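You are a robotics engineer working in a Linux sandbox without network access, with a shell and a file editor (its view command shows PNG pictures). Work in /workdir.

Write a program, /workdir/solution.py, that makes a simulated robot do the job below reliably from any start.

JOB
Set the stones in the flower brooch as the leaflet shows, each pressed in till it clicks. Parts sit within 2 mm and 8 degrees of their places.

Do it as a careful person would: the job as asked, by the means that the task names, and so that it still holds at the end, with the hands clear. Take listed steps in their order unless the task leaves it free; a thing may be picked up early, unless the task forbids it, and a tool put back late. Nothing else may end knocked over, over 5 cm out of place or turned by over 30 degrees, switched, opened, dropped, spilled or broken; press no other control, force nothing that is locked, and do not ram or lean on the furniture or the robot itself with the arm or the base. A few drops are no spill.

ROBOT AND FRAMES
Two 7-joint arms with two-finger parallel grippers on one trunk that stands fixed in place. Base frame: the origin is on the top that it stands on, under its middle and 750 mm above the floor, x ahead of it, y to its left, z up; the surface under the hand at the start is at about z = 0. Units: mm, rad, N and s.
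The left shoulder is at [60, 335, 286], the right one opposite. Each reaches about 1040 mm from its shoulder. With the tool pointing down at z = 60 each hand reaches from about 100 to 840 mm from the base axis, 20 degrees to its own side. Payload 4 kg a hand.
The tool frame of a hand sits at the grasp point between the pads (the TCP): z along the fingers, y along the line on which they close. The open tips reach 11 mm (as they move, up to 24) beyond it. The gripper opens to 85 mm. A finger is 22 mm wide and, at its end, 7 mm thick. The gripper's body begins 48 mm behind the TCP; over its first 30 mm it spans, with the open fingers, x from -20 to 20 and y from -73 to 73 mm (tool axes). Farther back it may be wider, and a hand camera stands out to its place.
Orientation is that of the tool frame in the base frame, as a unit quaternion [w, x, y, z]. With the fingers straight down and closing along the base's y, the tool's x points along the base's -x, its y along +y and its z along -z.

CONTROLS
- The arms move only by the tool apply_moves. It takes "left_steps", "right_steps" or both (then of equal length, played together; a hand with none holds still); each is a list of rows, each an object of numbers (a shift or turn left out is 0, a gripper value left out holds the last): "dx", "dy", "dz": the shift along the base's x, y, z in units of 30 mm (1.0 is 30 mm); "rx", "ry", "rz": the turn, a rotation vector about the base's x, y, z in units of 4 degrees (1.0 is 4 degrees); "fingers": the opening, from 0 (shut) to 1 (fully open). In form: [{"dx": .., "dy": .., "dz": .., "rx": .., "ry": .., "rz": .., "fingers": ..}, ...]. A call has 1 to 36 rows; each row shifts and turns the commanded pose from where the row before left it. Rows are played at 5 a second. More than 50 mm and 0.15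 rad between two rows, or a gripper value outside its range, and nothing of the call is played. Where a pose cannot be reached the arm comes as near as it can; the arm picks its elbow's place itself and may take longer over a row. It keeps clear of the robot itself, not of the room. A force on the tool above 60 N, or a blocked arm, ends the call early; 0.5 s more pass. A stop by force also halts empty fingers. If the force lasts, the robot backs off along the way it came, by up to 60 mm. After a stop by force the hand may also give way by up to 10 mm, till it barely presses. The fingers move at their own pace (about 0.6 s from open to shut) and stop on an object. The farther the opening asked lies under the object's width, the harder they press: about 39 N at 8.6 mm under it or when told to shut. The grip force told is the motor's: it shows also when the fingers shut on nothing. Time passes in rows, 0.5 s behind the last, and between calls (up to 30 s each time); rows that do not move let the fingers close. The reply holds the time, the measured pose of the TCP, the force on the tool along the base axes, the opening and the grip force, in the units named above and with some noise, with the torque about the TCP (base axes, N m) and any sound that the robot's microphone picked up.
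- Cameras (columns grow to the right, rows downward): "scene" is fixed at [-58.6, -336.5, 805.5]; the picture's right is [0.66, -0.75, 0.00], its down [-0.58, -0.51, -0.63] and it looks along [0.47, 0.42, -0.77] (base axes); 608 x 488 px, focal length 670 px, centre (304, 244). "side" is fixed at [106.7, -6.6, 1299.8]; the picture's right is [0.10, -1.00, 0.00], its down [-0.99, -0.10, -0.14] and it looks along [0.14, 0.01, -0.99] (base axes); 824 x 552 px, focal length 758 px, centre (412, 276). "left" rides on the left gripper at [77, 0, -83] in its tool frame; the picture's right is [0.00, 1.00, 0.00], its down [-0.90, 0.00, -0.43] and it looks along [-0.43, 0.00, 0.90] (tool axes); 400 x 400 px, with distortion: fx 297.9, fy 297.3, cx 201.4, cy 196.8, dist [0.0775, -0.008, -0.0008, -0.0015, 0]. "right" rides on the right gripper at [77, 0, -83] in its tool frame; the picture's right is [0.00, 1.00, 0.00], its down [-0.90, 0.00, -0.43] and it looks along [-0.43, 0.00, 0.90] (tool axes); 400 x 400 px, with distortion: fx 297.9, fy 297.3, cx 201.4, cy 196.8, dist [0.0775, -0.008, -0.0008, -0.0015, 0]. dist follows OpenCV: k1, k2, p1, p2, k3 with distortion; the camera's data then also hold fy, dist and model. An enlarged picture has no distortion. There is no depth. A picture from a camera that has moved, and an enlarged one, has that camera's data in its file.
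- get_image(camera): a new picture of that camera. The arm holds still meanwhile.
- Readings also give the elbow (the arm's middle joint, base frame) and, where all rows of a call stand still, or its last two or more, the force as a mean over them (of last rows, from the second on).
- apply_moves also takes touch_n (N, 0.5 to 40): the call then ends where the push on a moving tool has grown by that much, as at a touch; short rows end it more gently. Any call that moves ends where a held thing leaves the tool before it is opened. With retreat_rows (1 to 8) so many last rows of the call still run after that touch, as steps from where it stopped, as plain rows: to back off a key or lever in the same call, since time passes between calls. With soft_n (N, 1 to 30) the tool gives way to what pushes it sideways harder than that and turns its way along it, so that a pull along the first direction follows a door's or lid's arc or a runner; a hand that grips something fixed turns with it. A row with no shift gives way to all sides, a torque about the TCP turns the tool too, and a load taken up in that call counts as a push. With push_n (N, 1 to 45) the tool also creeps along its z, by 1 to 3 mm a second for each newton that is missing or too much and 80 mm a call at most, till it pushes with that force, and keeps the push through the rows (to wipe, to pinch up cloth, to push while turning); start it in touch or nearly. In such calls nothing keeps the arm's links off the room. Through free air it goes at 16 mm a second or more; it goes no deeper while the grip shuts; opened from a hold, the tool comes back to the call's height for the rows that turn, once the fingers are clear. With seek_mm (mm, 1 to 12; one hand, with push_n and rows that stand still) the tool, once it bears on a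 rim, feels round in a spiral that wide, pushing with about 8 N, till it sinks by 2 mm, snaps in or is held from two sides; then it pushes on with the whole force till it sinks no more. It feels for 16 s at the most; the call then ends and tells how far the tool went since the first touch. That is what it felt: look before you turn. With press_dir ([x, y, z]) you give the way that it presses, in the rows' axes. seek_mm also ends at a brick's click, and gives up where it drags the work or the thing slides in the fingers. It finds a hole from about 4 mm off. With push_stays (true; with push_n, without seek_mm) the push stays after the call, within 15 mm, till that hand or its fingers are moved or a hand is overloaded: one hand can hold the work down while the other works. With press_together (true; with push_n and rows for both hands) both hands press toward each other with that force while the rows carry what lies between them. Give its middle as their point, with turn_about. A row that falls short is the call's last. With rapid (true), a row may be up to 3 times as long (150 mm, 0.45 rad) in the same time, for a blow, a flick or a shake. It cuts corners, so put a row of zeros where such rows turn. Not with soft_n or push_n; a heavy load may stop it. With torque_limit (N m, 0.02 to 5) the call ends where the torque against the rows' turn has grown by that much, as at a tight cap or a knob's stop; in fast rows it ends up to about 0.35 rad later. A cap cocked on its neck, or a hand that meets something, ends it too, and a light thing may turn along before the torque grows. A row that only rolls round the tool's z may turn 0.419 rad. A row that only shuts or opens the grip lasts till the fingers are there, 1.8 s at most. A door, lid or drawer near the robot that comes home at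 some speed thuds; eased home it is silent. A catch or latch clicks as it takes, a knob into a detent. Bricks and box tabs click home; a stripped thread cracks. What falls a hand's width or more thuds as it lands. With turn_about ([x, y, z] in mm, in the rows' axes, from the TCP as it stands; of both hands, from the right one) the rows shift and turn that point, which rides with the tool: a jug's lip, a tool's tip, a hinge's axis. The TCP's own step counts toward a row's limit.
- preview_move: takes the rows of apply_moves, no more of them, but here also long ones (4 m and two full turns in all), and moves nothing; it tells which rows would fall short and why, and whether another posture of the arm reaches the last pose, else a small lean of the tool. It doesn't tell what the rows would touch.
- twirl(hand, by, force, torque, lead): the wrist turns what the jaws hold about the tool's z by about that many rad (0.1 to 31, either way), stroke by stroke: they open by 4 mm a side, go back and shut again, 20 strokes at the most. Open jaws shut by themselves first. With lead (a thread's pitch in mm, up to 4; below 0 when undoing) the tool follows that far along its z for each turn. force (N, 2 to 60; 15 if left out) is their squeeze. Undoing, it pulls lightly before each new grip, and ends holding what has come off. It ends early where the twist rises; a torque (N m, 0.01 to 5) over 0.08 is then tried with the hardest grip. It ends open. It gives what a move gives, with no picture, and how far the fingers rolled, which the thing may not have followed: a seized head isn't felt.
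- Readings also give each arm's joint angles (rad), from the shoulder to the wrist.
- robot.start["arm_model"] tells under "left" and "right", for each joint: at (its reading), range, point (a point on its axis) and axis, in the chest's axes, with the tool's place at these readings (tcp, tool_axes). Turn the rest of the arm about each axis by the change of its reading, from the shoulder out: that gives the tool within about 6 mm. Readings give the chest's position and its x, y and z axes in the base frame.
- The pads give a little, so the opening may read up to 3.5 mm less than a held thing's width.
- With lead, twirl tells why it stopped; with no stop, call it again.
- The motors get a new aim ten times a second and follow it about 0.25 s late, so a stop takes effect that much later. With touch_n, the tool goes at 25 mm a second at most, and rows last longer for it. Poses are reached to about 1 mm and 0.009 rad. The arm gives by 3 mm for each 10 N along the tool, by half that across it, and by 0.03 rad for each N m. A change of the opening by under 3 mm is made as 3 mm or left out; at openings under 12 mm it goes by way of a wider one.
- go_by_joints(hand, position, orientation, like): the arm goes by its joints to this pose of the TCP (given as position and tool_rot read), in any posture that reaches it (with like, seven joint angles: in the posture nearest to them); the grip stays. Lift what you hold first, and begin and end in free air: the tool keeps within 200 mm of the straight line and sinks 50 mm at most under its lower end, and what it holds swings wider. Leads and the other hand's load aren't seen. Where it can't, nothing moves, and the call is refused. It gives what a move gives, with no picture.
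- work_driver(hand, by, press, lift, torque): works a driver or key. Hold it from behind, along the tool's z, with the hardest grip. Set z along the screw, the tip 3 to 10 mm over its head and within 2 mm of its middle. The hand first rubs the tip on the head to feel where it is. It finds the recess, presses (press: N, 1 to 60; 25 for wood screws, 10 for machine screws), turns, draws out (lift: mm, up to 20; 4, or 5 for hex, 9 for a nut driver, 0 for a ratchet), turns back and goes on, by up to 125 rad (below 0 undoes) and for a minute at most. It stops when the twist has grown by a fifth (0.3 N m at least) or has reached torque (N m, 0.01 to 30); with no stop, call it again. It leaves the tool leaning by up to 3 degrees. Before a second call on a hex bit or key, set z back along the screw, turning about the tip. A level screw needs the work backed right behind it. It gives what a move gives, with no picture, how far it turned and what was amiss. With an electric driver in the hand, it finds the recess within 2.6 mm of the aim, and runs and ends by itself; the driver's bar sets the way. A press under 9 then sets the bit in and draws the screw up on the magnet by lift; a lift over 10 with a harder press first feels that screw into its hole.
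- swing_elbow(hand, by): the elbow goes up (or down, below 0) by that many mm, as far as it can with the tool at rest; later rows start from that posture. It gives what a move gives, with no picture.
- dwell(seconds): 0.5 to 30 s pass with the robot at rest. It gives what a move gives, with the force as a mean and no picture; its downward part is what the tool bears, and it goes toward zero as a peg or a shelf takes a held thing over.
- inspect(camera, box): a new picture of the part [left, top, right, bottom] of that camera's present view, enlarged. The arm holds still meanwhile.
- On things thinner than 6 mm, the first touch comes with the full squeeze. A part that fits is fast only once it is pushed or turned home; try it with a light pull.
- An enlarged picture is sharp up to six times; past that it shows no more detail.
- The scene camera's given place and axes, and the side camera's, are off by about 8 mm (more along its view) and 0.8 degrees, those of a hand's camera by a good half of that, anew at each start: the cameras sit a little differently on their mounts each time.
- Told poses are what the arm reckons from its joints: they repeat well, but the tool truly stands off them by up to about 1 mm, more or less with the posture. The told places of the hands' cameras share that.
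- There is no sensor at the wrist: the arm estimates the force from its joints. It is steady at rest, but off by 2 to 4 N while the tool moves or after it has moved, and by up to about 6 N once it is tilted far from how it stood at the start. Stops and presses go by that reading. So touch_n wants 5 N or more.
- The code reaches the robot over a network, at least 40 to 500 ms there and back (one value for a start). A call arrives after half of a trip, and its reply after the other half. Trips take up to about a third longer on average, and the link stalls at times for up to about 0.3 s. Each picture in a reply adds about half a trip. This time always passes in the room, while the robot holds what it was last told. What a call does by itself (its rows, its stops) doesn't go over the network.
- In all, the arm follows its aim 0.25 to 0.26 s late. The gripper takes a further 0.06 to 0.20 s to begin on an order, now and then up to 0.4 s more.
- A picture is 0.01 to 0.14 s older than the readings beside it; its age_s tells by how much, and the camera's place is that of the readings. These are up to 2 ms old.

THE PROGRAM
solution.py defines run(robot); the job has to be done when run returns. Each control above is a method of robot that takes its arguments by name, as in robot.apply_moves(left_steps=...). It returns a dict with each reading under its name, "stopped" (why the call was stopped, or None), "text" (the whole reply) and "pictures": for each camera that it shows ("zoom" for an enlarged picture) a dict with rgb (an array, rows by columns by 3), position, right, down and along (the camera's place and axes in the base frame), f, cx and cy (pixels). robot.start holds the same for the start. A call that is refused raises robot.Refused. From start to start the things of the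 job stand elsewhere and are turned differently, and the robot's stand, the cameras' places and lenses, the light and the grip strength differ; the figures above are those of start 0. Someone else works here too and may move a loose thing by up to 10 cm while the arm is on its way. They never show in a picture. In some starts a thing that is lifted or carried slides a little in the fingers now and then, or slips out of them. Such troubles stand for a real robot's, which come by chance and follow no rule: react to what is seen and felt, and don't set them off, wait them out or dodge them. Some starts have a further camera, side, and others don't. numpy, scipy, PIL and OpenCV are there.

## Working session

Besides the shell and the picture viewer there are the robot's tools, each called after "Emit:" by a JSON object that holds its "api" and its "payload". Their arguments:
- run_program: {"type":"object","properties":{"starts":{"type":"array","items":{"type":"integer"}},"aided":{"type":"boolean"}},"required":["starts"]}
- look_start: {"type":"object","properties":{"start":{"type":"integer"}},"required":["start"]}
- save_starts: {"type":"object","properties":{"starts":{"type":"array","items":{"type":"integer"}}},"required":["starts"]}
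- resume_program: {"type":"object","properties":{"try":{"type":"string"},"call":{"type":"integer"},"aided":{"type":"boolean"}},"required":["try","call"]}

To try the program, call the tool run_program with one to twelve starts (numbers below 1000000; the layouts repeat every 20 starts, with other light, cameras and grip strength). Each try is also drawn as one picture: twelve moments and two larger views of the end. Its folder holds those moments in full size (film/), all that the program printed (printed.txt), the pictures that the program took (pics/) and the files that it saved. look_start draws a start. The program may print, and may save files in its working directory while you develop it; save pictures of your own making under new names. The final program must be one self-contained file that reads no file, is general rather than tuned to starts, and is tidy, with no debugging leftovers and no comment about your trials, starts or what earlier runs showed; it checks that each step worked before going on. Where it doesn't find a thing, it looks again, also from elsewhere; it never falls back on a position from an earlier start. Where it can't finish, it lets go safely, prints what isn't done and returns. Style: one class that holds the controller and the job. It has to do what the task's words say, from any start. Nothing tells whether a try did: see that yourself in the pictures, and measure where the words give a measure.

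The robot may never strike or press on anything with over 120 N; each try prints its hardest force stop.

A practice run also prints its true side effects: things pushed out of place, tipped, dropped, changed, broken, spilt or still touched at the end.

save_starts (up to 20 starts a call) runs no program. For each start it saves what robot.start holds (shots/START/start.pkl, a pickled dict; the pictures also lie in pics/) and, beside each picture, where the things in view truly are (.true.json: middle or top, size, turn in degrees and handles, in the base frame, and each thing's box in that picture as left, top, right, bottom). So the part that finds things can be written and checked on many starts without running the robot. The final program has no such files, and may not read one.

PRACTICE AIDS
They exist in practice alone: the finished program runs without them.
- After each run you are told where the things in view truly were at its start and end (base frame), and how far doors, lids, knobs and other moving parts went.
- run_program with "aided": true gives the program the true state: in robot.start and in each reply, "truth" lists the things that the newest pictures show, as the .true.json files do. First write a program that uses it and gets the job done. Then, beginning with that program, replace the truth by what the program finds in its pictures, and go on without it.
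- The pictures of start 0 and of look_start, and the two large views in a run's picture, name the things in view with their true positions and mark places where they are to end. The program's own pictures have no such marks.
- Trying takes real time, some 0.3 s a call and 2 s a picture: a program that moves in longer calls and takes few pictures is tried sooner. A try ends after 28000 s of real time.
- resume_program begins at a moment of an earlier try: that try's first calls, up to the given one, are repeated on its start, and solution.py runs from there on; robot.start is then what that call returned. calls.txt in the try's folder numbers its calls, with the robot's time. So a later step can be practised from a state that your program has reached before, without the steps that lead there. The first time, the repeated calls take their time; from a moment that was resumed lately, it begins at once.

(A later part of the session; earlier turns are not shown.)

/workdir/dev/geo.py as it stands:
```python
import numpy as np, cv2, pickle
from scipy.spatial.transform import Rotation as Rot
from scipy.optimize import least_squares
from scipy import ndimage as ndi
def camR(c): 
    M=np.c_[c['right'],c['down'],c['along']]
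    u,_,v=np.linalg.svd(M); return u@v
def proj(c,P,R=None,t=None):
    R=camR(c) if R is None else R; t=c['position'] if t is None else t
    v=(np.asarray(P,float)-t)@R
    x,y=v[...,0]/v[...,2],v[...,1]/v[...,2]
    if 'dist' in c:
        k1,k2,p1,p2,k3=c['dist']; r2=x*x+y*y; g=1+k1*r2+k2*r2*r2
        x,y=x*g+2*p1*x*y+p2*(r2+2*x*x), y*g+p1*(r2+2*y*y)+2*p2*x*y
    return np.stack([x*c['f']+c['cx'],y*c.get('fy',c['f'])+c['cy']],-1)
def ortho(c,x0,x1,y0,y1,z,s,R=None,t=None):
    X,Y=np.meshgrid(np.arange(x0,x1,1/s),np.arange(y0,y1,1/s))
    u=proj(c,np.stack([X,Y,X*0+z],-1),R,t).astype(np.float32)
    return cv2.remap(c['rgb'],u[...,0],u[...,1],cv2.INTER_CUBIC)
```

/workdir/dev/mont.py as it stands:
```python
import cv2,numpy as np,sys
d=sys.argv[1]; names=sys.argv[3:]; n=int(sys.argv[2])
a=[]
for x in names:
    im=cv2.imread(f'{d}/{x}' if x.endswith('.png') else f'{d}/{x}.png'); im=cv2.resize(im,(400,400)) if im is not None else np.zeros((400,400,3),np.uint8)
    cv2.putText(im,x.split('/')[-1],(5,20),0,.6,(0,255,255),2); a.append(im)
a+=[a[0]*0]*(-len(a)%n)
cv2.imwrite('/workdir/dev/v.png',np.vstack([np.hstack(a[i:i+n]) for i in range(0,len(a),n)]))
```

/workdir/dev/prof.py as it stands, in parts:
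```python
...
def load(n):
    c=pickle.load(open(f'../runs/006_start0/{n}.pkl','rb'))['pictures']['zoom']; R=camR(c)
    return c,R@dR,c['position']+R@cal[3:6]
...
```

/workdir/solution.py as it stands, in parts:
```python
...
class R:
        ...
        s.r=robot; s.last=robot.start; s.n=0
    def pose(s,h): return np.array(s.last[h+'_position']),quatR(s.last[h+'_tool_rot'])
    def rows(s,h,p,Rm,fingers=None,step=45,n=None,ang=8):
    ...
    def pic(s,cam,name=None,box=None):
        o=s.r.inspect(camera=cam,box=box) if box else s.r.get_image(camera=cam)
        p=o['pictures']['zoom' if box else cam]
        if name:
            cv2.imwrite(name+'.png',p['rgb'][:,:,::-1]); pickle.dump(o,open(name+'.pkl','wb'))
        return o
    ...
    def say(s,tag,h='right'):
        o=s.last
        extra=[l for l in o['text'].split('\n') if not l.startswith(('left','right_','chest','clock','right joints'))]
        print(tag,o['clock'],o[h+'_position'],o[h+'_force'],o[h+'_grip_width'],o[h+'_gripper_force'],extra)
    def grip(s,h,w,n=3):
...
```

View /workdir/dev/v.png

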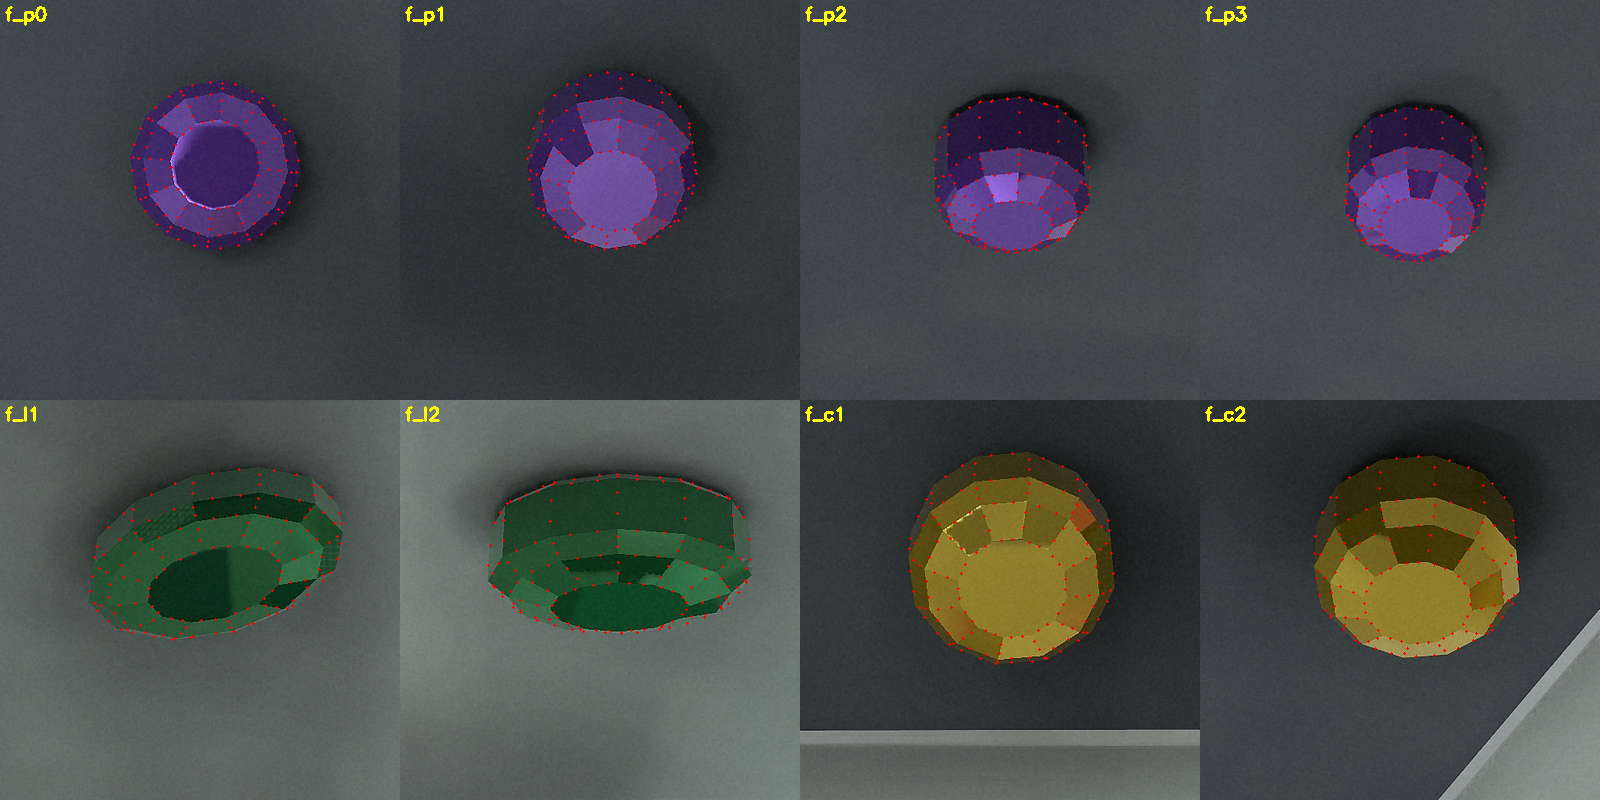

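```bash
cd /workdir/dev; cat > prof2.py <<'E'
from geo import *
cams=pickle.load(open('cams.pkl','rb'))
a=np.radians(np.arange(48)*7.5); cs=np.c_[np.cos(a),np.sin(a)]
def gold(rgb):
    im=cv2.GaussianBlur(rgb.astype(np.float32),(0,0),.8); r,g,b=im.transpose(2,0,1)
    return np.clip(((r-b)/(r+10)-.15)/.25,0,1)+np.clip((r-225)/20,0,1)*0
names='cx cy ring rp_top zp_top rp_base rc_top zc_top rc_base lx ly la lb zl yaw'.split()
p=np.array([15,0,29,11.5,35.3,11.3,13.5,38.3,13.3,-42.6,-21.3,10.5,16.5,35.3,0]); p0=p.copy()
def model(p):
    out=[]
    for k in range(6):
        c=p[:2]+p[2]*np.array([np.cos(np.radians(30+60*k)+p[14]),np.sin(np.radians(30+60*k)+p[14])])
        out+=[np.c_[c+p[3]*cs,[p[4]]*48],np.c_[c+p[5]*cs,[28.7]*48]]
    out+=[np.c_[p[:2]+p[6]*cs,[p[7]]*48],np.c_[p[:2]+p[8]*cs,[28.7]*48]]
    out+=[np.c_[p[9:11]+p[11:13]*cs,[p[13]]*48],np.c_[p[9:11]+(p[11:13]+p[5]-p[3])*cs,[28.7]*48]]
    return np.array(out)
for reach in (1.5,1,1,.7,.7,.5):
    data=[]
    for c,R,t in cams:
        S=model(p); T=np.roll(S,-1,1)-np.roll(S,1,1); out=np.cross(T,[0,0,1]); far=((S-t)*out).sum(2)>0
        m=far==(np.arange(16)%2==0)[:,None]; S=S[m];T=T[m]; N=np.cross(T,S-t); N/=np.linalg.norm(N,axis=1)[:,None]; N*=np.sign((N*out[m]).sum(1))[:,None]
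        s=np.linspace(-reach,reach,31); u=proj(c,S[:,None]+s[None,:,None]*N[:,None],R,t).astype(np.float32); pr=cv2.remap(gold(c['rgb']),u[...,0],u[...,1],1)
        g=np.maximum(-np.gradient(pr,s,axis=1),0); w=np.clip(pr[:,:3].mean(1)-pr[:,-3:].mean(1)-.4,0,1); off=(g*s).sum(1)/(g.sum(1)+1e-6)
        data.append((m,N,((S+off[:,None]*N)*N).sum(1),w))
    res=lambda q:np.r_[np.concatenate([w*((model(q)[m]*N).sum(1)-b) for m,N,b,w in data]),(q-p0)*.05]
    s_=least_squares(res,p,loss='cauchy',f_scale=.15); p=s_.x
print(dict(zip(names,p.round(3).tolist())),np.sqrt(np.mean(s_.fun**2)))
for k in (0,1,4,6):
    c,R,t=cams[k]; im=cv2.resize((gold(c['rgb'])*200).astype(np.uint8),None,fx=1,fy=1); im=cv2.cvtColor(im,cv2.COLOR_GRAY2BGR)
    m,N,b,w=data[k]
    for u in proj(c,model(p)[m][w>.1],R,t): im[int(round(u[1])),int(round(u[0]))]=(0,0,255)
    cv2.imwrite(f'g{k}.png',im)
E
python3 prof2.py;  python3 mont.py . 4 g0 g1 g4 g6
```

```text
{'cx': 14.948, 'cy': 0.015, 'ring': 28.688, 'rp_top': 12.183, 'zp_top': 35.184, 'rp_base': 11.53, 'rc_top': 14.238, 'zc_top': 38.325, 'rc_base': 13.571, 'lx': -42.688, 'ly': -20.768, 'la': 10.863, 'lb': 17.037, 'zl': 35.16, 'yaw': -0.001} 0.030160498808057018
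```

View /workdir/dev/v.png

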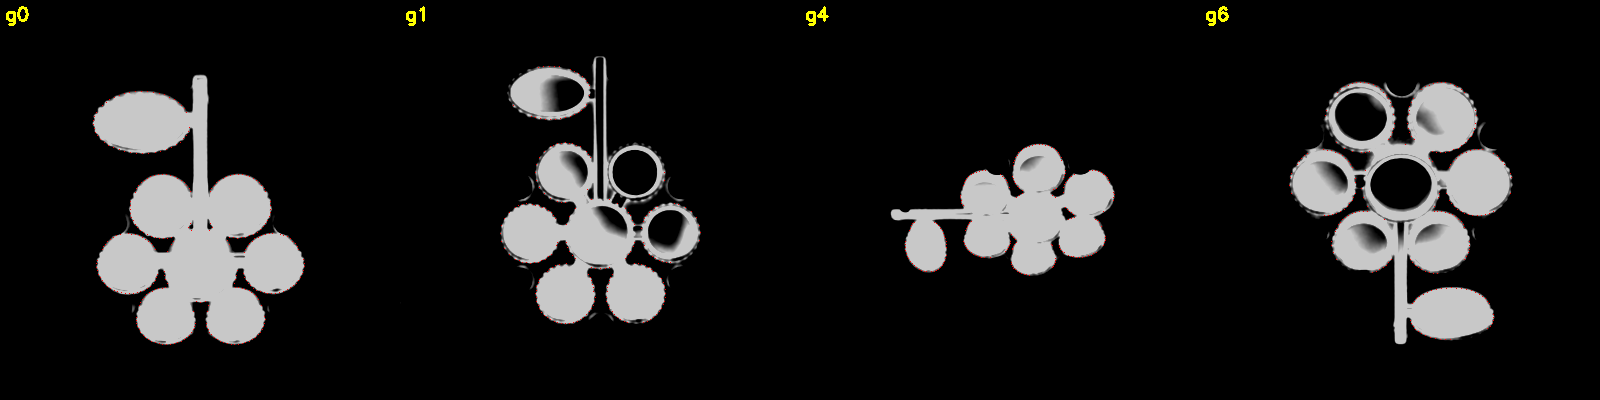

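```bash
cd /workdir; cat > dev/core.py <<'E'
"""Sets the stones of the flower brooch in the order and places that the leaflet shows.

Lengths are in mm and angles in degrees. A hand's pose is [x, y, z, yaw, pitch] of the point
between its fingertips; the pitch leans the wrist toward the yaw's direction, away from the camera.
"""
import itertools
from types import SimpleNamespace

import cv2
import numpy as np
from scipy.optimize import least_squares
from scipy.spatial.transform import Rotation

UP = np.array([0.0, 0.0, 1.0])

# The robot.
SIDE = {"left": 1, "right": -1}
SHOULDER = np.array([60.0, 335.0, 286.0])
UPPER_ARM, FOREARM, WRIST_TO_TIPS, TCP_TO_TIPS = 421.0, 314.0, 333.5, 24.0
CAMERA = np.array([77.0, 0.0, -107.0])
CAMERA_AXES = Rotation.from_euler("YZ", [-25.6, 90], degrees=True).as_matrix()
PARK = np.array([300.0, 370.0, 290.0, 40.0, 0.0])
PITCH_RANGE = (-47, 57)
FULL_OPENING = 85.0

# The work board, in the axes of the block on it; the leaflet leans back behind its far edge.
BOARD_MIDDLE, BOARD_HALF, BOARD_TOP = np.array([10.5, 0.0]), np.array([130.0, 250.0]), 12.0
BLOCK_HALF, BLOCK_TOP = np.array([71.8, 56.9]), 28.0
SCREWS = np.array([[x * 63.8, y * 48.9, 28.3] for x, y in ((-1, -1), (-1, 1), (1, 1), (1, -1))])
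NEST = np.array([15.0, 0.0, BLOCK_TOP])
LEAFLET_FOOT, LEAFLET_LEAN = 160.0, np.radians(25.0)

# The stones: half length and half width, hues, and heights above the flat back.
STONE_HALF = {"pink": (9.0, 9.0), "purple": (9.0, 9.0), "amber": (11.0, 11.0), "green": (14.0, 7.8)}
STONE_HUE = {"pink": (305, 358), "purple": (248, 300), "amber": (28, 68), "green": (105, 172)}
STONE_HEIGHT, GIRDLE_MIDDLE = 12.5, 4.8

# The settings in the leaflet's order: stone, place from the flower's middle (the stem points
# along -x) and height of the rim. A stone's back rests CATCH_DEPTH below the rim until it clicks.
PETAL_RING = 28.75
SETTINGS = (
    [("pink", PETAL_RING * np.array([np.cos(a), np.sin(a)]), 7.3) for a in np.radians([30, 150, 270])]
    + [("purple", PETAL_RING * np.array([np.cos(a), np.sin(a)]), 7.3) for a in np.radians([90, 210, 330])]
    + [("amber", np.zeros(2), 10.3), ("green", np.array([-57.75, -20.8]), 7.3)]
)
CATCH_DEPTH, SEAT_DEPTH = 2.7, 4.0


class BroochSetter:
    """The controller of both arms and the job."""

    def __init__(self, robot):
        self.robot = robot
        self.reply = robot.start
        self.snaps = 0
        self.pose, self.aim = {}, {}
        for hand in SIDE:
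            tips, rot = self.measured(hand)
            self.aim[hand] = (tips, rot)
            self.pose[hand] = np.r_[tips, np.degrees(np.arctan2(-rot[0, 1], rot[1, 1])), 0.0]
        self.opening = dict.fromkeys(SIDE, FULL_OPENING)
        self.mount = {hand: np.zeros(6) for hand in SIDE}
        self.gains = {hand: np.ones(3, np.float32) for hand in SIDE}
        self.hand = None
        self.blocks = {}
        self.block = None
        self.frame = None
        self.leaflet_foot = LEAFLET_FOOT
        self.loose = []
        self.cups = [SimpleNamespace(kind=kind, place=place, rim=rim, filled=False, name=f"{kind} stone {n + 1}")
                     for n, (kind, place, rim) in enumerate(SETTINGS)]

    # ---------------------------------------------------------------- geometry

    @staticmethod
    def unit(vectors):
        return vectors / np.maximum(np.linalg.norm(vectors, axis=-1, keepdims=True), 1e-9)

    @staticmethod
    def turn(yaw):
        return Rotation.from_euler("z", yaw, degrees=True).as_matrix()

    @staticmethod
    def heading(vector):
        return np.degrees(np.arctan2(vector[..., 1], vector[..., 0]))

    @staticmethod
    def wrap(angle, period=360.0):
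        return (angle + period / 2) % period - period / 2

    @staticmethod
    def tilt(rot):
        return float(np.degrees(np.arccos(np.clip(rot[2, 2], -1, 1))))

    @staticmethod
    def tool_axes(poses):
        return Rotation.from_euler("ZY", np.asarray(poses)[..., 3:] + [0, 180], degrees=True).as_matrix()

    @staticmethod
    def body(rot, origin):
        return SimpleNamespace(rot=np.array(rot, float), origin=np.array(origin, float))

    @staticmethod
    def to_world(body, points):
        return np.asarray(points) @ body.rot.T + body.origin

    @staticmethod
    def to_body(body, points):
        return (np.asarray(points) - body.origin) @ body.rot

    @staticmethod
    def stone_rings(kind):
        """The corners of a stone, as five rings of twelve from its back up to its table."""
        half = np.array(STONE_HALF[kind])
        angles = np.radians(np.arange(12) * 30.0)
        circle = np.c_[np.cos(angles), np.sin(angles)]
        profile = ((half - 1.2, 0.0), (half, 1.2), (half, 8.45), (0.84 * half, 10.8), (0.52 * half, STONE_HEIGHT))
        return np.array([np.c_[circle * size, np.full(12, z)] for size, z in profile])

    def stone_middle(self, stone):
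        return self.to_world(stone, UP * STONE_HEIGHT / 2)

    def cup_point(self, cup, above_rim=0.0):
        return self.to_world(self.frame, np.r_[cup.place, cup.rim + above_rim])

    def support_height(self, point):
        """The top of the block, the board or the table under a point."""
        local = self.to_body(self.block, point)[:2]
        if (np.abs(local) < BLOCK_HALF).all():
            return BLOCK_TOP
        return BOARD_TOP if (np.abs(local - BOARD_MIDDLE) < BOARD_HALF).all() else 0.0

    # ---------------------------------------------------------------- clearance and reach

    def distance(self, points):
        """How far points are from the fixture, the leaflet, the robot's stand and the stones."""
        def prism(across, z, top):
            above = z - top
            return np.hypot(np.maximum(across, 0), np.maximum(above, 0)) + np.minimum(np.maximum(across, above), 0)

        def rectangle(offsets, half):
            out = np.abs(offsets) - half
            return np.linalg.norm(np.maximum(out, 0), axis=-1) + np.minimum(out.max(-1), 0)

        shape, points = points.shape[:-1], points.reshape(-1, 3)
        x, y, z = points.T
        local = self.to_body(self.block, points)
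        gap = np.min([
            z,
            prism(rectangle(local[:, :2] - BOARD_MIDDLE, BOARD_HALF), z, BOARD_TOP),
            prism(rectangle(local[:, :2], BLOCK_HALF), z, BLOCK_TOP),
            (self.leaflet_foot - local[:, 0]) * np.cos(LEAFLET_LEAN) + z * np.sin(LEAFLET_LEAN),
            prism(np.hypot(x, y) - 52, z, 85),
            prism(rectangle(points[:, :2] - [-12, 0], [92, 30]), np.abs(z - 92), 13),
            np.hypot(x + (z - 100) * 0.25, y) - 22,
            prism(np.hypot(x - SHOULDER[0], np.abs(y) - SHOULDER[1]) - 60, z, 340),
        ], axis=0)
        low = np.flatnonzero(z < 75)
        near, gaps = self.to_body(self.frame, points[low]), [gap[low]]
        for cup in self.cups:
            half = np.array(STONE_HALF[cup.kind][::-1])
            offsets = near[:, :2] - cup.place
            radius = np.linalg.norm(offsets, axis=1)
            across = radius - radius / np.maximum(np.linalg.norm(offsets / half, axis=1), 1e-6)
            gaps.append(prism(across - 3.0, near[:, 2], cup.rim))
            if cup.filled:
                above_back = near[:, 2] - cup.rim + SEAT_DEPTH
                gaps.append(prism(across + 0.5 * np.clip(above_back - 8.45, 0, 4), above_back, STONE_HEIGHT))
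        for stone in self.loose:
            gaps.append(np.linalg.norm(points[low] - stone.middle, axis=1) - STONE_HALF[stone.kind][0] - 2.5)
        gap[low] = np.min(gaps, axis=0)
        return gap.reshape(shape)

    @staticmethod
    def hand_hull(opening):
        """Points on the outside of a hand, from its fingertips, and the margin that each needs."""
        half = opening / 2
        pads = [(x, half + y, 0) for x in (-11, -5.5, 0, 5.5, 11) for y in (0, 3.3, 6.6)]
        pads += [(x, half + y, back) for x in (-11, 11) for y in (0, 6.6) for back in (5, 11, 20, 30)]
        pads += [(x, half + 12, back) for x in (-8, 0, 8) for back in (6, 14, 28)]
        rest = [(x, half + y, back) for x in (-14, 14) for y, back in ((0, 40), (24, 42), (32, 52))]
        rest += [(x, y, back) for x in (-20, 20) for y in (0, 25, 45, 60 + opening / 6) for back in (72, 87, 102)]
        rest += [(x, y, back) for x, y, backs in (
            (62, 15, (108, 135)), (80, 15, (100,)), (97, 15, (127,)), (-54, 16, (101, 122, 144)), (-36, 16, (101,)),
            (78, 47, (146, 196)), (78, 0, (146, 196))) for back in backs]
        rest += [(radius * np.cos(a), radius * np.sin(a), back) for a in np.radians(np.arange(0, 181, 36))
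                 for radius, back in ((39, 112), (40, 150), (47, 200), (47, 260), (47, 330))]
        points = np.array(pads + rest, float) * [1, 1, -1]
        margins = np.r_[np.zeros(len(pads)), np.full(len(rest), 6.0)]
        return np.vstack([points, points * [1, -1, 1]]), np.tile(margins, 2)

    def clearance(self, poses, opening, load=None):
        """The least gap of the hand, and of the points that it carries, at each pose."""
        poses = np.atleast_2d(poses)
        points, margins = self.hand_hull(opening)
        if load is not None:
            points, margins = np.vstack([points, load]), np.r_[margins, np.zeros(len(load))]
        world = points @ self.tool_axes(poses).transpose(0, 2, 1) + poses[:, None, :3]
        return (self.distance(world) - margins).min(axis=1)

    def posture(self, hand, poses):
        """The poses with the yaw that the last joint allows, and the strain of each (1 at a limit)."""
        poses = np.array(np.atleast_2d(poses), float)
        rot = self.tool_axes(poses)
        span = poses[:, :3] - WRIST_TO_TIPS * rot[:, :, 2] - SHOULDER * [1, SIDE[hand], 1]
        length = np.linalg.norm(span, axis=1, keepdims=True)
        along = span / length
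        ahead = (UPPER_ARM ** 2 - FOREARM ** 2 + length ** 2) / (2 * length)
        elbow = along * ahead + self.unit(UP - along * along[:, 2:]) * np.sqrt(np.maximum(UPPER_ARM ** 2 - ahead ** 2, 0))
        to_elbow = np.einsum("ni,nij->nj", self.unit(elbow - span), rot)
        roll = SIDE[hand] * self.heading(to_elbow) % 360
        bend = np.degrees(np.arccos(np.clip(-to_elbow[:, 2], -1, 1)))
        middle = self.heading(span) + SIDE[hand] * roll
        poses[:, 3] = middle + self.wrap(poses[:, 3] - middle)
        slack = np.min([(length[:, 0] - 255) / 60, (700 - length[:, 0]) / 60, (170 - np.abs(roll - 180)) / 30,
                        (bend - 3) / 15, (114 - bend) / 12], axis=0)
        return poses, np.maximum(1 - slack, 0)

    def backed_off(self, pose, height):
        """The pose drawn back along the fingers until the tips are at that height."""
        along = self.tool_axes(pose)[:, 2]
        return np.r_[pose[:3] + along * max(height - pose[2], 0) / along[2], pose[3:]]

    @staticmethod
    def between(start, goal, step, turn):
        change = goal - start
        angle = np.hypot(*change[3:])
        length = np.linalg.norm(change[:3]) + np.radians(angle) * TCP_TO_TIPS
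        count = int(np.ceil(max(length / step, angle / turn, 1e-6)))
        return start + np.outer(np.arange(1, count + 1) / count, change)

    def route(self, start, goal, opening, load=None):
        """Waypoints from one pose to another over the lowest free height, or None."""
        for height in (60, 85, 130, 200):
            out, back = self.backed_off(start, height), self.backed_off(goal, height)
            ends = np.vstack([self.between(start, out, 8, 8), self.between(goal, back, 8, 8)])
            if self.clearance(ends, opening).min() < min(self.clearance([start, goal], opening).min(), 1.0) - 0.5:
                return None
            hub = np.r_[self.block.origin[:2], max(out[2], back[2]), (out[3] + back[3]) / 2, 0.0]
            for middle in ([], [hub])[:1 if height < 130 else 2]:
                stops = [out] + middle + [back]
                line = np.vstack([out] + [self.between(a, b, 12, 6) for a, b in zip(stops, stops[1:])])
                if self.clearance(line, opening, load).min() > 5:
                    return stops + [goal]
        return None

    # ---------------------------------------------------------------- motion

    def measured(self, hand):
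        w, x, y, z = self.reply[hand + "_tool_rot"]
        rot = Rotation.from_quat([x, y, z, w]).as_matrix()
        return np.array(self.reply[hand + "_position"]) + TCP_TO_TIPS * rot[:, 2], rot

    def rows(self, hand, waypoints, step, turn, rest=0):
        """The rows that lead from the commanded pose through the waypoints."""
        (tips, rot), pose, rows = self.aim[hand], self.pose[hand], []
        for goal in waypoints:
            for target in self.between(pose, goal, step, turn):
                new = self.tool_axes(target)
                shift = (target[:3] - tips - TCP_TO_TIPS * (new[:, 2] - rot[:, 2])) / 30
                spin = Rotation.from_matrix(new @ rot.T).as_rotvec(degrees=True) / 4
                if np.abs(np.r_[shift, spin]).max() > 1e-3:
                    rows.append(dict(zip(("dx", "dy", "dz", "rx", "ry", "rz"), np.r_[shift, spin].tolist())))
                    tips, rot = target[:3], new
            if rows and rows[-1]:
                rows += [{}] * rest
            pose = goal
        return rows

    def play(self, hand, rows, **options):
        """Plays rows and counts the clicks that are heard. False if they were stopped."""
        for first in range(0, len(rows), 36):
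            self.reply = self.robot.apply_moves(**{hand + "_steps": rows[first:first + 36]}, **options)
            heard = [line for line in self.reply["text"].splitlines() if line.startswith("heard")]
            self.snaps += any("snap" in line or "click" in line for line in heard)
            if self.reply["stopped"]:
                return False
        return True

    def take_up_pose(self, hand):
        """Makes the measured pose the one that further moves start from."""
        tips, rot = self.aim[hand] = self.measured(hand)
        yaw = self.pose[hand][3] + self.wrap(self.heading(rot[:, 1]) - 90 - self.pose[hand][3])
        self.pose[hand] = np.r_[tips, yaw, np.degrees(np.arctan2(rot[2, 0], -rot[2, 2]))]

    def move(self, hand, waypoints, step=42.0, **options):
        """Follows waypoints. True if the hand got to the last one."""
        start, goal = self.pose[hand], np.array(waypoints[-1], float)
        done = True
        for waypoint in (waypoints if options else [None]):
            done = done and self.play(hand, self.rows(hand, waypoints, step, 7.5, rest=0 if options else 1), **options)
        tips, rot = self.measured(hand)
        self.pose[hand], self.aim[hand] = goal, (goal[:3], self.tool_axes(goal))
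        off_axes = np.degrees(Rotation.from_matrix(rot @ self.tool_axes(goal).T).magnitude())
        if done and np.linalg.norm(tips - goal[:3]) < 3 and off_axes < 2:
            return True
        line = np.vstack([self.between(a, b, 20, 10) for a, b in zip([start] + waypoints, waypoints)])
        miss = np.linalg.norm(line[:, :3] - tips, axis=1) + 50 * np.linalg.norm(self.tool_axes(line) - rot, axis=(1, 2))
        self.pose[hand] = line[miss.argmin()]
        self.take_up_pose(hand)
        return False

    def can_follow(self, hand, waypoints):
        """Asks the robot whether the arm gets through the waypoints from where it stands."""
        for step, turn in ((45, 15), (90, 30), (200, 60)):
            rows = self.rows(hand, waypoints, step, turn)
            if len(rows) <= 36:
                break
        try:
            return not rows or "every row is in reach" in self.robot.preview_move(**{hand + "_steps": rows})["text"]
        except self.robot.Refused:
            return False

    def plan_path(self, hand, goals, opening, load=None):
        """Waypoints through the goals that are free and in reach, or None."""
        path = [self.pose[hand]]
        for goal in goals:
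            leg = self.route(path[-1], goal, opening, load)
            if leg is None:
                return None
            path += leg
        return path[1:] if self.can_follow(hand, path[1:]) else None

    def travel(self, hand, goal, load=None):
        """Goes to a pose by a free route. True on arrival."""
        path = self.route(self.pose[hand], goal, self.opening[hand], load)
        return path is not None and self.move(hand, path, 42.0 if load is None else 28.0)

    def set_fingers(self, hand, opening):
        if abs(opening - self.opening[hand]) > 0.5:
            self.opening[hand] = opening
            self.play(hand, [{"fingers": float(np.clip(opening / FULL_OPENING, 0, 1))}, {}])
        return self.reply[hand + "_grip_width"]

    def park(self, hand):
        """Lifts a hand clear and takes it to its own side."""
        goal = PARK * [1, SIDE[hand], 1, SIDE[hand], 1]
        if np.abs(self.pose[hand] - goal).max() < 1:
            return
        lifted = self.backed_off(self.pose[hand], 150)
        if not self.move(hand, [lifted, goal]):
            self.move(hand, [self.backed_off(self.pose[hand], 200)])
            self.reset_posture(hand, goal)

    def reset_posture(self, hand, goal):
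        rot = self.tool_axes(goal)
        x, y, z, w = Rotation.from_matrix(rot).as_quat()
        try:
            self.reply = self.robot.go_by_joints(
                hand=hand, position=(goal[:3] - TCP_TO_TIPS * rot[:, 2]).tolist(), orientation=[w, x, y, z],
                like=[-0.15, 0.0, 0.0, 2.0, 0.0, 1.15, 2.6])
            self.pose[hand] = goal
        except self.robot.Refused:
            pass
        self.take_up_pose(hand)

    def use(self, hand):
        """Parks the other hand, and takes over this one's measure of the fixture."""
        for other in SIDE:
            if other != hand:
                self.park(other)
        self.hand = hand
        self.block = self.blocks.get(hand, self.block)

    # ---------------------------------------------------------------- pictures

    def mounted(self, view, mount):
        """The view with the camera's place corrected for how it sits on the hand."""
        view.axes = view.told_axes @ Rotation.from_rotvec(mount[:3]).as_matrix()
        view.eye = view.told_eye + view.told_axes @ mount[3:]
        return view

    def look(self, hand, point=None, radius=0.0):
        """A picture from a hand: all that it sees, or enlarged around a point."""
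        lens = self.robot.start["pictures"][hand]
        size = lens["rgb"].shape[0]
        box = [0, 0, size, size]
        if point is not None:
            tips, rot = self.measured(hand)
            view = self.mounted(SimpleNamespace(told_axes=rot @ CAMERA_AXES, told_eye=tips + rot @ CAMERA), self.mount[hand])
            ray = (point - view.eye) @ view.axes
            side = int(np.clip(2 * radius * lens["f"] / max(ray[2], 1), size / 6 + 1, size))
            slope = ray[:2] / max(ray[2], 1)
            middle = slope * (1 + lens["dist"][0] * min(slope @ slope, 1)) * lens["f"] + [lens["cx"], lens["cy"]]
            left, top = (int(value) for value in np.clip(middle - side / 2, 0, size - side))
            box = [left, top, left + side, top + side]
        picture = self.robot.inspect(camera=hand, box=box)["pictures"]["zoom"]
        rgb = picture["rgb"].astype(np.float32)
        if point is None and hand not in self.blocks:
            lit = rgb[(rgb.min(axis=2) > 40) & (rgb.max(axis=2) < 240)]
            if len(lit):
                self.gains[hand] = 1 / np.median(lit / lit.mean(axis=1, keepdims=True), axis=0)
        axes = Rotation.from_matrix(np.c_[picture["right"], picture["down"], picture["along"]]).as_matrix()
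        view = SimpleNamespace(rgb=cv2.GaussianBlur(rgb * self.gains[hand], (0, 0), 0.8), f=picture["f"],
                               centre=np.array([picture["cx"], picture["cy"]]) - 0.5,
                               told_axes=axes, told_eye=np.array(picture["position"], float))
        return self.mounted(view, self.mount[hand])

    @staticmethod
    def project(view, points):
        rays = (points - view.eye) @ view.axes
        return rays[..., :2] / np.maximum(rays[..., 2:], 1e-3) * view.f + view.centre

    def rays(self, view, pixels):
        slopes = (np.asarray(pixels, float) - view.centre) / view.f
        return self.unit(np.concatenate([slopes, np.ones_like(slopes[..., :1])], axis=-1) @ view.axes.T)

    def on_level(self, view, pixel, height):
        ray = self.rays(view, pixel)
        return view.eye + ray * (height - view.eye[2]) / min(ray[2], -1e-3)

    def sample(self, view, image, points):
        pixels = self.project(view, points).astype(np.float32)
        return cv2.remap(image, pixels[..., 0], pixels[..., 1], cv2.INTER_LINEAR, borderMode=cv2.BORDER_REPLICATE)

    @staticmethod
    def level_grid(xs, ys, height):
        x, y = np.meshgrid(xs, ys)
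        return np.dstack([x, y, np.full_like(x, height)])

    @staticmethod
    def goldness(view):
        red, blue = view.rgb[..., 0], view.rgb[..., 2]
        return np.clip(((red - blue) / (red + 10) - 0.2) / 0.25, 0, 1)

    @staticmethod
    def colour_mask(view, kind):
        hue, saturation, value = cv2.split(cv2.cvtColor(view.rgb, cv2.COLOR_RGB2HSV))
        low, high = STONE_HUE[kind]
        vivid = saturation * value / (value + 12) > (0.38 if kind == "amber" else 0.27)
        return ((hue > low) & (hue < high) & vivid).astype(np.uint8)

    def camera_pose(self, point, distance, yaw, pitch, slant):
        """The pose from which the camera sees a point that far off, slanted toward the fingers."""
        rot = self.tool_axes([0, 0, 0, yaw, pitch])
        ray = np.array([-np.sin(np.radians(slant)), 0, np.cos(np.radians(slant))])
        return np.r_[point - rot @ (CAMERA + distance * ray), yaw, pitch]

    # ---------------------------------------------------------------- the block, and the cameras' mounts

    def spot_block(self, view):
        """The pale block with the gold frame on the dark board, roughly, or None."""
        xs, ys = np.arange(-20.0, 620, 2), np.arange(-400.0, 400, 2)
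        grid = self.level_grid(xs, ys, BLOCK_TOP + 2)
        image = self.sample(view, np.dstack([np.log(view.rgb.mean(axis=2) + 10), self.goldness(view)]), grid)
        patch = self.level_grid(np.arange(-92.0, 93, 2), np.arange(-92.0, 93, 2), 0.0)
        best = (0.6, None)
        for yaw in range(0, 360, 5):
            local = (patch @ self.turn(yaw))[..., :2]
            gold = np.any([np.linalg.norm((local - NEST[:2] - cup.place) / np.add(STONE_HALF[cup.kind][::-1], 3), axis=2) < 1
                           for cup in self.cups], axis=0)
            template = np.dstack([(np.abs(local) < BLOCK_HALF).all(axis=2), gold]).astype(np.float32)
            _, score, _, (column, row) = cv2.minMaxLoc(cv2.matchTemplate(image, template, cv2.TM_CCOEFF_NORMED))
            if score > best[0]:
                best = (score, self.body(self.turn(yaw), [xs[column] + 92, ys[row] + 92, 0.0]))
        return best[1]

    def find_screws(self, view):
        """The pixels of the block's four screw heads."""
        steps, options = np.arange(-20, 20, 0.2), []
        for screw in self.to_world(self.block, SCREWS):
            grid = self.level_grid(steps, steps, 0.0) + screw
            patch = cv2.GaussianBlur(np.log(self.sample(view, view.rgb, grid) + 10), (0, 0), 1.2)
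            dy, dx = np.gradient(patch, axis=(0, 1))
            votes = np.zeros(patch.shape[:2], np.float32)
            for angle in np.radians(np.arange(0, 360, 10)):
                way = np.array([np.cos(angle), np.sin(angle)], np.float32)
                edge = np.linalg.norm(dx * way[0] + dy * way[1], axis=2)
                votes += cv2.warpAffine(edge / (edge + 0.03), np.c_[np.eye(2), -17.5 * way], votes.shape) / 36
            peaks = []
            for _ in range(3):
                _, score, _, (column, row) = cv2.minMaxLoc(votes)
                rows, columns = np.nonzero(votes > 0.9 * score)
                close = np.hypot(rows - row, columns - column) < 5
                weights = votes[rows, columns][close] - 0.9 * score + 1e-9
                peaks.append((score, np.average(grid[rows[close], columns[close]], axis=0, weights=weights)))
                cv2.circle(votes, (column, row), 12, 0, -1)
            options.append(peaks)
        model = SCREWS[:, 0] + 1j * SCREWS[:, 1]

        def merit(choice):
            found = np.array([point[0] + 1j * point[1] for _, point in choice])
            found -= found.mean()
            misfit = np.abs(found - model * np.vdot(model, found) / np.vdot(model, model)).max()
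            return sum(score for score, _ in choice) - 0.3 * misfit

        return self.project(view, np.array([point for _, point in max(itertools.product(*options), key=merit)]))

    def solve_mount(self, hand, sightings):
        """Fits the camera's mount and the block's place to sightings of the screws; gives the misfit."""
        def misfit(values):
            block = self.body(self.turn(values[6]), values[7:])
            errors = [(self.project(self.mounted(view, values[:6]), self.to_world(block, SCREWS)) - pixels) * 250 / view.f
                      for view, pixels in sightings]
            return np.r_[np.ravel(errors), values[:3] * 10, values[3:6] * 0.02, values[9] * 0.5]

        guess = np.r_[self.mount[hand], self.heading(self.block.rot[:, 0]), self.block.origin]
        fit = least_squares(misfit, guess, loss="soft_l1", f_scale=0.3, x_scale="jac")
        self.mount[hand], self.block = fit.x[:6], self.body(self.turn(fit.x[6]), fit.x[7:])
        return np.percentile(np.abs(fit.fun[:-7]), 80)

    def calibrate(self, hand):
        """Looks at the block from several sides until the camera's mount is known."""
        sightings = []
        for yaw, pitch, distance in ((0, 25, 300), (0, -12, 240), (90, 10, 230), (180, 25, 240), (180, -10, 260),
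                                     (130, 0, 240), (45, 15, 260), (220, 10, 250)):
            middle = self.to_world(self.block, UP * BLOCK_TOP)
            pose = self.camera_pose(middle, distance, SIDE[hand] * yaw, pitch, 22)
            if self.travel(hand, self.posture(hand, pose)[0][0]):
                view = self.look(hand, middle, 100)
                sightings.append((view, self.find_screws(view)))
                if self.solve_mount(hand, sightings) < 0.5 and len(sightings) >= 5:
                    self.blocks[hand] = self.block
                    return True
        return False

    def get_bearings(self):
        """Finds the block, calibrates both hand cameras on it and measures the frame."""
        for hand in ("right", "left"):
            self.use(hand)
            self.set_fingers(hand, FULL_OPENING)
            for x, y in ((340, 40), (260, 160), (400, 160), (200, 0)):
                self.move(hand, [self.camera_pose(np.array([x, SIDE[hand] * y, 0.0]), 450, SIDE[hand] * 1.0, 25, 25)])
                block = self.spot_block(self.look(hand))
                if block is None:
                    continue
                self.block = block
                self.frame = self.body(block.rot, self.to_world(block, NEST))
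                if self.calibrate(hand):
                    break
            else:
                raise RuntimeError(f"the {hand} hand's camera did not find the brooch's block")
        self.frame = self.body(self.block.rot, self.to_world(self.block, NEST))

    # ---------------------------------------------------------------- fitting shapes to edges

    def edge_profiles(self, view, image, points, tangents, reach):
        """What the image shows across each edge, with the normals and offsets that were scanned."""
        normals = self.unit(np.cross(tangents, points - view.eye))
        offsets = np.linspace(-reach, reach, 25)
        scan = points[:, None] + offsets[:, None] * normals[:, None]
        profiles = np.mean([self.sample(view, image, scan + along * tangents[:, None]) for along in (-0.35, 0, 0.35)], axis=0)
        pixels = self.project(view, points)
        inside = ((pixels > 3) & (pixels < np.array(image.shape[1::-1]) - 4)).all(axis=1)
        return normals, offsets, profiles, inside

    def fit_edges(self, body, find_edges, reaches, stiffness):
        """Shifts and turns a body until its edges lie on those found in the pictures."""
        body, total = self.body(body.rot, body.origin), np.zeros(6)
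        for reach in reaches:
            points, normals, offsets, weights = find_edges(body, reach)
            system = np.c_[normals, np.cross(points - body.origin, normals)]
            change, trust = np.zeros(6), weights
            for _ in range(4):
                weighted = system.T * trust
                change = np.linalg.solve(weighted @ system + np.diag(stiffness), weighted @ offsets - stiffness * total)
                trust = weights / (1 + ((offsets - system @ change) / (0.25 * reach)) ** 2)
            total += change
            body = self.body(Rotation.from_rotvec(change[3:]).as_matrix() @ body.rot, body.origin + change[:3])
        body.support = float(trust.sum())
        return body

    def frame_edges(self, view, frame, reach):
        """Where the settings' outlines pass from gold to the block behind them."""
        angles = np.radians(np.arange(0, 360, 7.5))
        circle = np.c_[np.cos(angles), np.sin(angles)]
        eye, points, tangents = self.to_body(frame, view.eye), [], []
        for cup in self.cups:
            for wall, height, far in ((3.2, cup.rim - 0.5, True), (2.55, 0.3, False)):
                half = np.add(STONE_HALF[cup.kind][::-1], wall)
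                ring = np.c_[cup.place + circle * half, np.full(len(circle), height)]
                facing = ((ring - eye)[:, :2] * circle / half).sum(axis=1) > 0
                points.append(ring[facing == far])
                tangents.append(np.c_[circle[:, ::-1] * half * [-1, 1], np.zeros(len(circle))][facing == far])
        points, tangents = self.to_world(frame, np.vstack(points)), self.unit(np.vstack(tangents)) @ frame.rot.T
        normals, offsets, profiles, inside = self.edge_profiles(view, view.gold, points, -tangents, reach)
        falls = np.maximum(-np.diff(profiles, axis=1), 0)
        found = falls @ (offsets[1:] + offsets[:-1]) / 2 / (falls.sum(axis=1) + 1e-6)
        weights = np.clip(profiles[:, :3].mean(axis=1) - profiles[:, -3:].mean(axis=1) - 0.4, 0, 1) / 0.6
        return points, normals, found, weights * inside * self.in_sight(view, points)

    def in_sight(self, view, points):
        """Which points of the frame are hidden neither by the fingers nor by stones in it."""
        slopes = (self.project(view, points) - view.centre) / view.f
        seen = (slopes[:, 1] < 0.04) | (np.abs(slopes[:, 0]) > 0.22 + 1.2 * np.maximum(slopes[:, 1] - 0.2, 0))
        sight = self.unit(view.eye - points)
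        for cup in self.cups:
            if cup.filled:
                offsets = self.cup_point(cup, 2.0) - points
                miss = np.linalg.norm(np.cross(offsets, sight), axis=1)
                seen &= miss > STONE_HALF[cup.kind][1] + 2.0
        return seen

    def measure_frame(self, hand, point, radius):
        """Measures the frame, which has some play in its nest. False if it is not seen there."""
        view = self.look(hand, point, radius)
        view.gold = self.goldness(view)
        nominal = self.body(self.block.rot, self.to_world(self.block, NEST))
        frame = self.fit_edges(nominal, lambda body, reach: self.frame_edges(view, body, reach),
                               (3.0, 2.0, 1.5, 1.0, 0.8), np.array([0.02, 0.02, 3.0, 3e4, 3e4, 30.0]))
        if frame.support < 15:
            return False
        self.frame = frame
        return True

    def stone_edges(self, views, kind, stone, reach):
        """Where the pictures show the visible edges of a stone's facets."""
        rings = self.stone_rings(kind)
        following = np.roll(rings, -1, axis=1)
        facets = np.cross(following[:-1] - rings[:-1], rings[1:] - rings[:-1])
        found = []
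        for view in views:
            eye = self.to_body(stone, view.eye)
            front = (self.unit(eye - rings[:-1]) * self.unit(facets)).sum(axis=2) > 0
            ribs = front | np.roll(front, 1, axis=1)
            ribs[0] = False
            front = np.vstack([np.full(12, eye[2] < 0), front, np.full(12, eye[2] > STONE_HEIGHT)])
            hoops = front[:-1] | front[1:]
            starts = self.to_world(stone, np.vstack([rings[hoops], rings[:-1][ribs]]))
            ends = self.to_world(stone, np.vstack([following[hoops], rings[1:][ribs]]))
            points = np.vstack([starts + part * (ends - starts) for part in (0.3, 0.7)])
            tangents = np.tile(self.unit(ends - starts), (2, 1))
            normals, offsets, profiles, inside = self.edge_profiles(view, view.shades, points, tangents, reach)
            lag = max(1, round(0.12 / (offsets[1] - offsets[0])))
            contrast = np.linalg.norm(profiles[:, 2 * lag:] - profiles[:, :-2 * lag], axis=2)
            offsets = offsets[lag:-lag]
            best = (np.sqrt(contrast) * np.exp(-0.5 * (offsets / reach) ** 2)).argmax(axis=1)
            strength = contrast[np.arange(len(best)), best]
            weights = np.clip(strength / view.grain - 2.5, 0, 4) / 4
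            found.append((points, normals, offsets[best], weights * inside))
        return [np.concatenate(part) for part in zip(*found)]

    def track_stone(self, views, kind, stone, reaches=(1.6, 1.2, 0.8, 0.6, 0.4, 0.3), stiffness=(0.05,) * 3 + (2.0,) * 3):
        """Refines a stone's pose; its merit tells how much of its facet pattern the pictures bear out."""
        for view in views:
            if not hasattr(view, "shades"):
                view.shades = cv2.GaussianBlur(np.sqrt(view.rgb + 4), (0, 0), 0.8)
                view.grain = max(np.median(np.linalg.norm(view.shades[:, 3:] - view.shades[:, :-3], axis=2)), 0.03)
        stone = self.fit_edges(stone, lambda body, reach: self.stone_edges(views, kind, body, reach), reaches, np.array(stiffness))
        _, _, offsets, weights = self.stone_edges(views, kind, stone, 0.6)
        hits = weights * np.exp(-0.5 * (offsets / 0.15) ** 2)
        stone.kind, stone.merit = kind, float((hits - 0.15).sum()) / len(views)
        return stone

    def stone_outline(self, view, kind, near):
        """The convex outline, in pixels, of the patch of that colour nearest to a point, or None."""
        scale = view.f / np.linalg.norm(near - view.eye)
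        mask = cv2.morphologyEx(self.colour_mask(view, kind), cv2.MORPH_OPEN, np.ones((3, 3), np.uint8))
        mask = cv2.morphologyEx(mask, cv2.MORPH_CLOSE, np.ones((7, 7), np.uint8))
        contours = [c for c in cv2.findContours(mask, cv2.RETR_EXTERNAL, cv2.CHAIN_APPROX_SIMPLE)[0]
                    if cv2.contourArea(c) > 60 * scale ** 2]
        pixel = tuple(self.project(view, near).tolist())
        if not contours:
            return None
        return cv2.convexHull(max(contours, key=lambda c: cv2.pointPolygonTest(c, pixel, True)))[:, 0].astype(float)

    def stone_pose(self, views, kind, near):
        """The pose of a stone that lies any way up near a point, or None."""
        normals, limits = [], []
        ways = np.c_[np.cos(np.arange(32) * np.pi / 16), np.sin(np.arange(32) * np.pi / 16)]
        for view in views:
            outline = self.stone_outline(view, kind, near)
            if outline is None:
                return None
            extent = ((outline - view.centre) @ ways.T).max(axis=0) / view.f
            planes = self.unit(np.c_[ways, -extent]) @ view.axes.T
            normals.append(planes)
            limits.append(planes @ view.eye)
        normals, limits = np.vstack(normals), np.concatenate(limits)
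        spins = range(0, 180 if kind == "green" else 30, 10)
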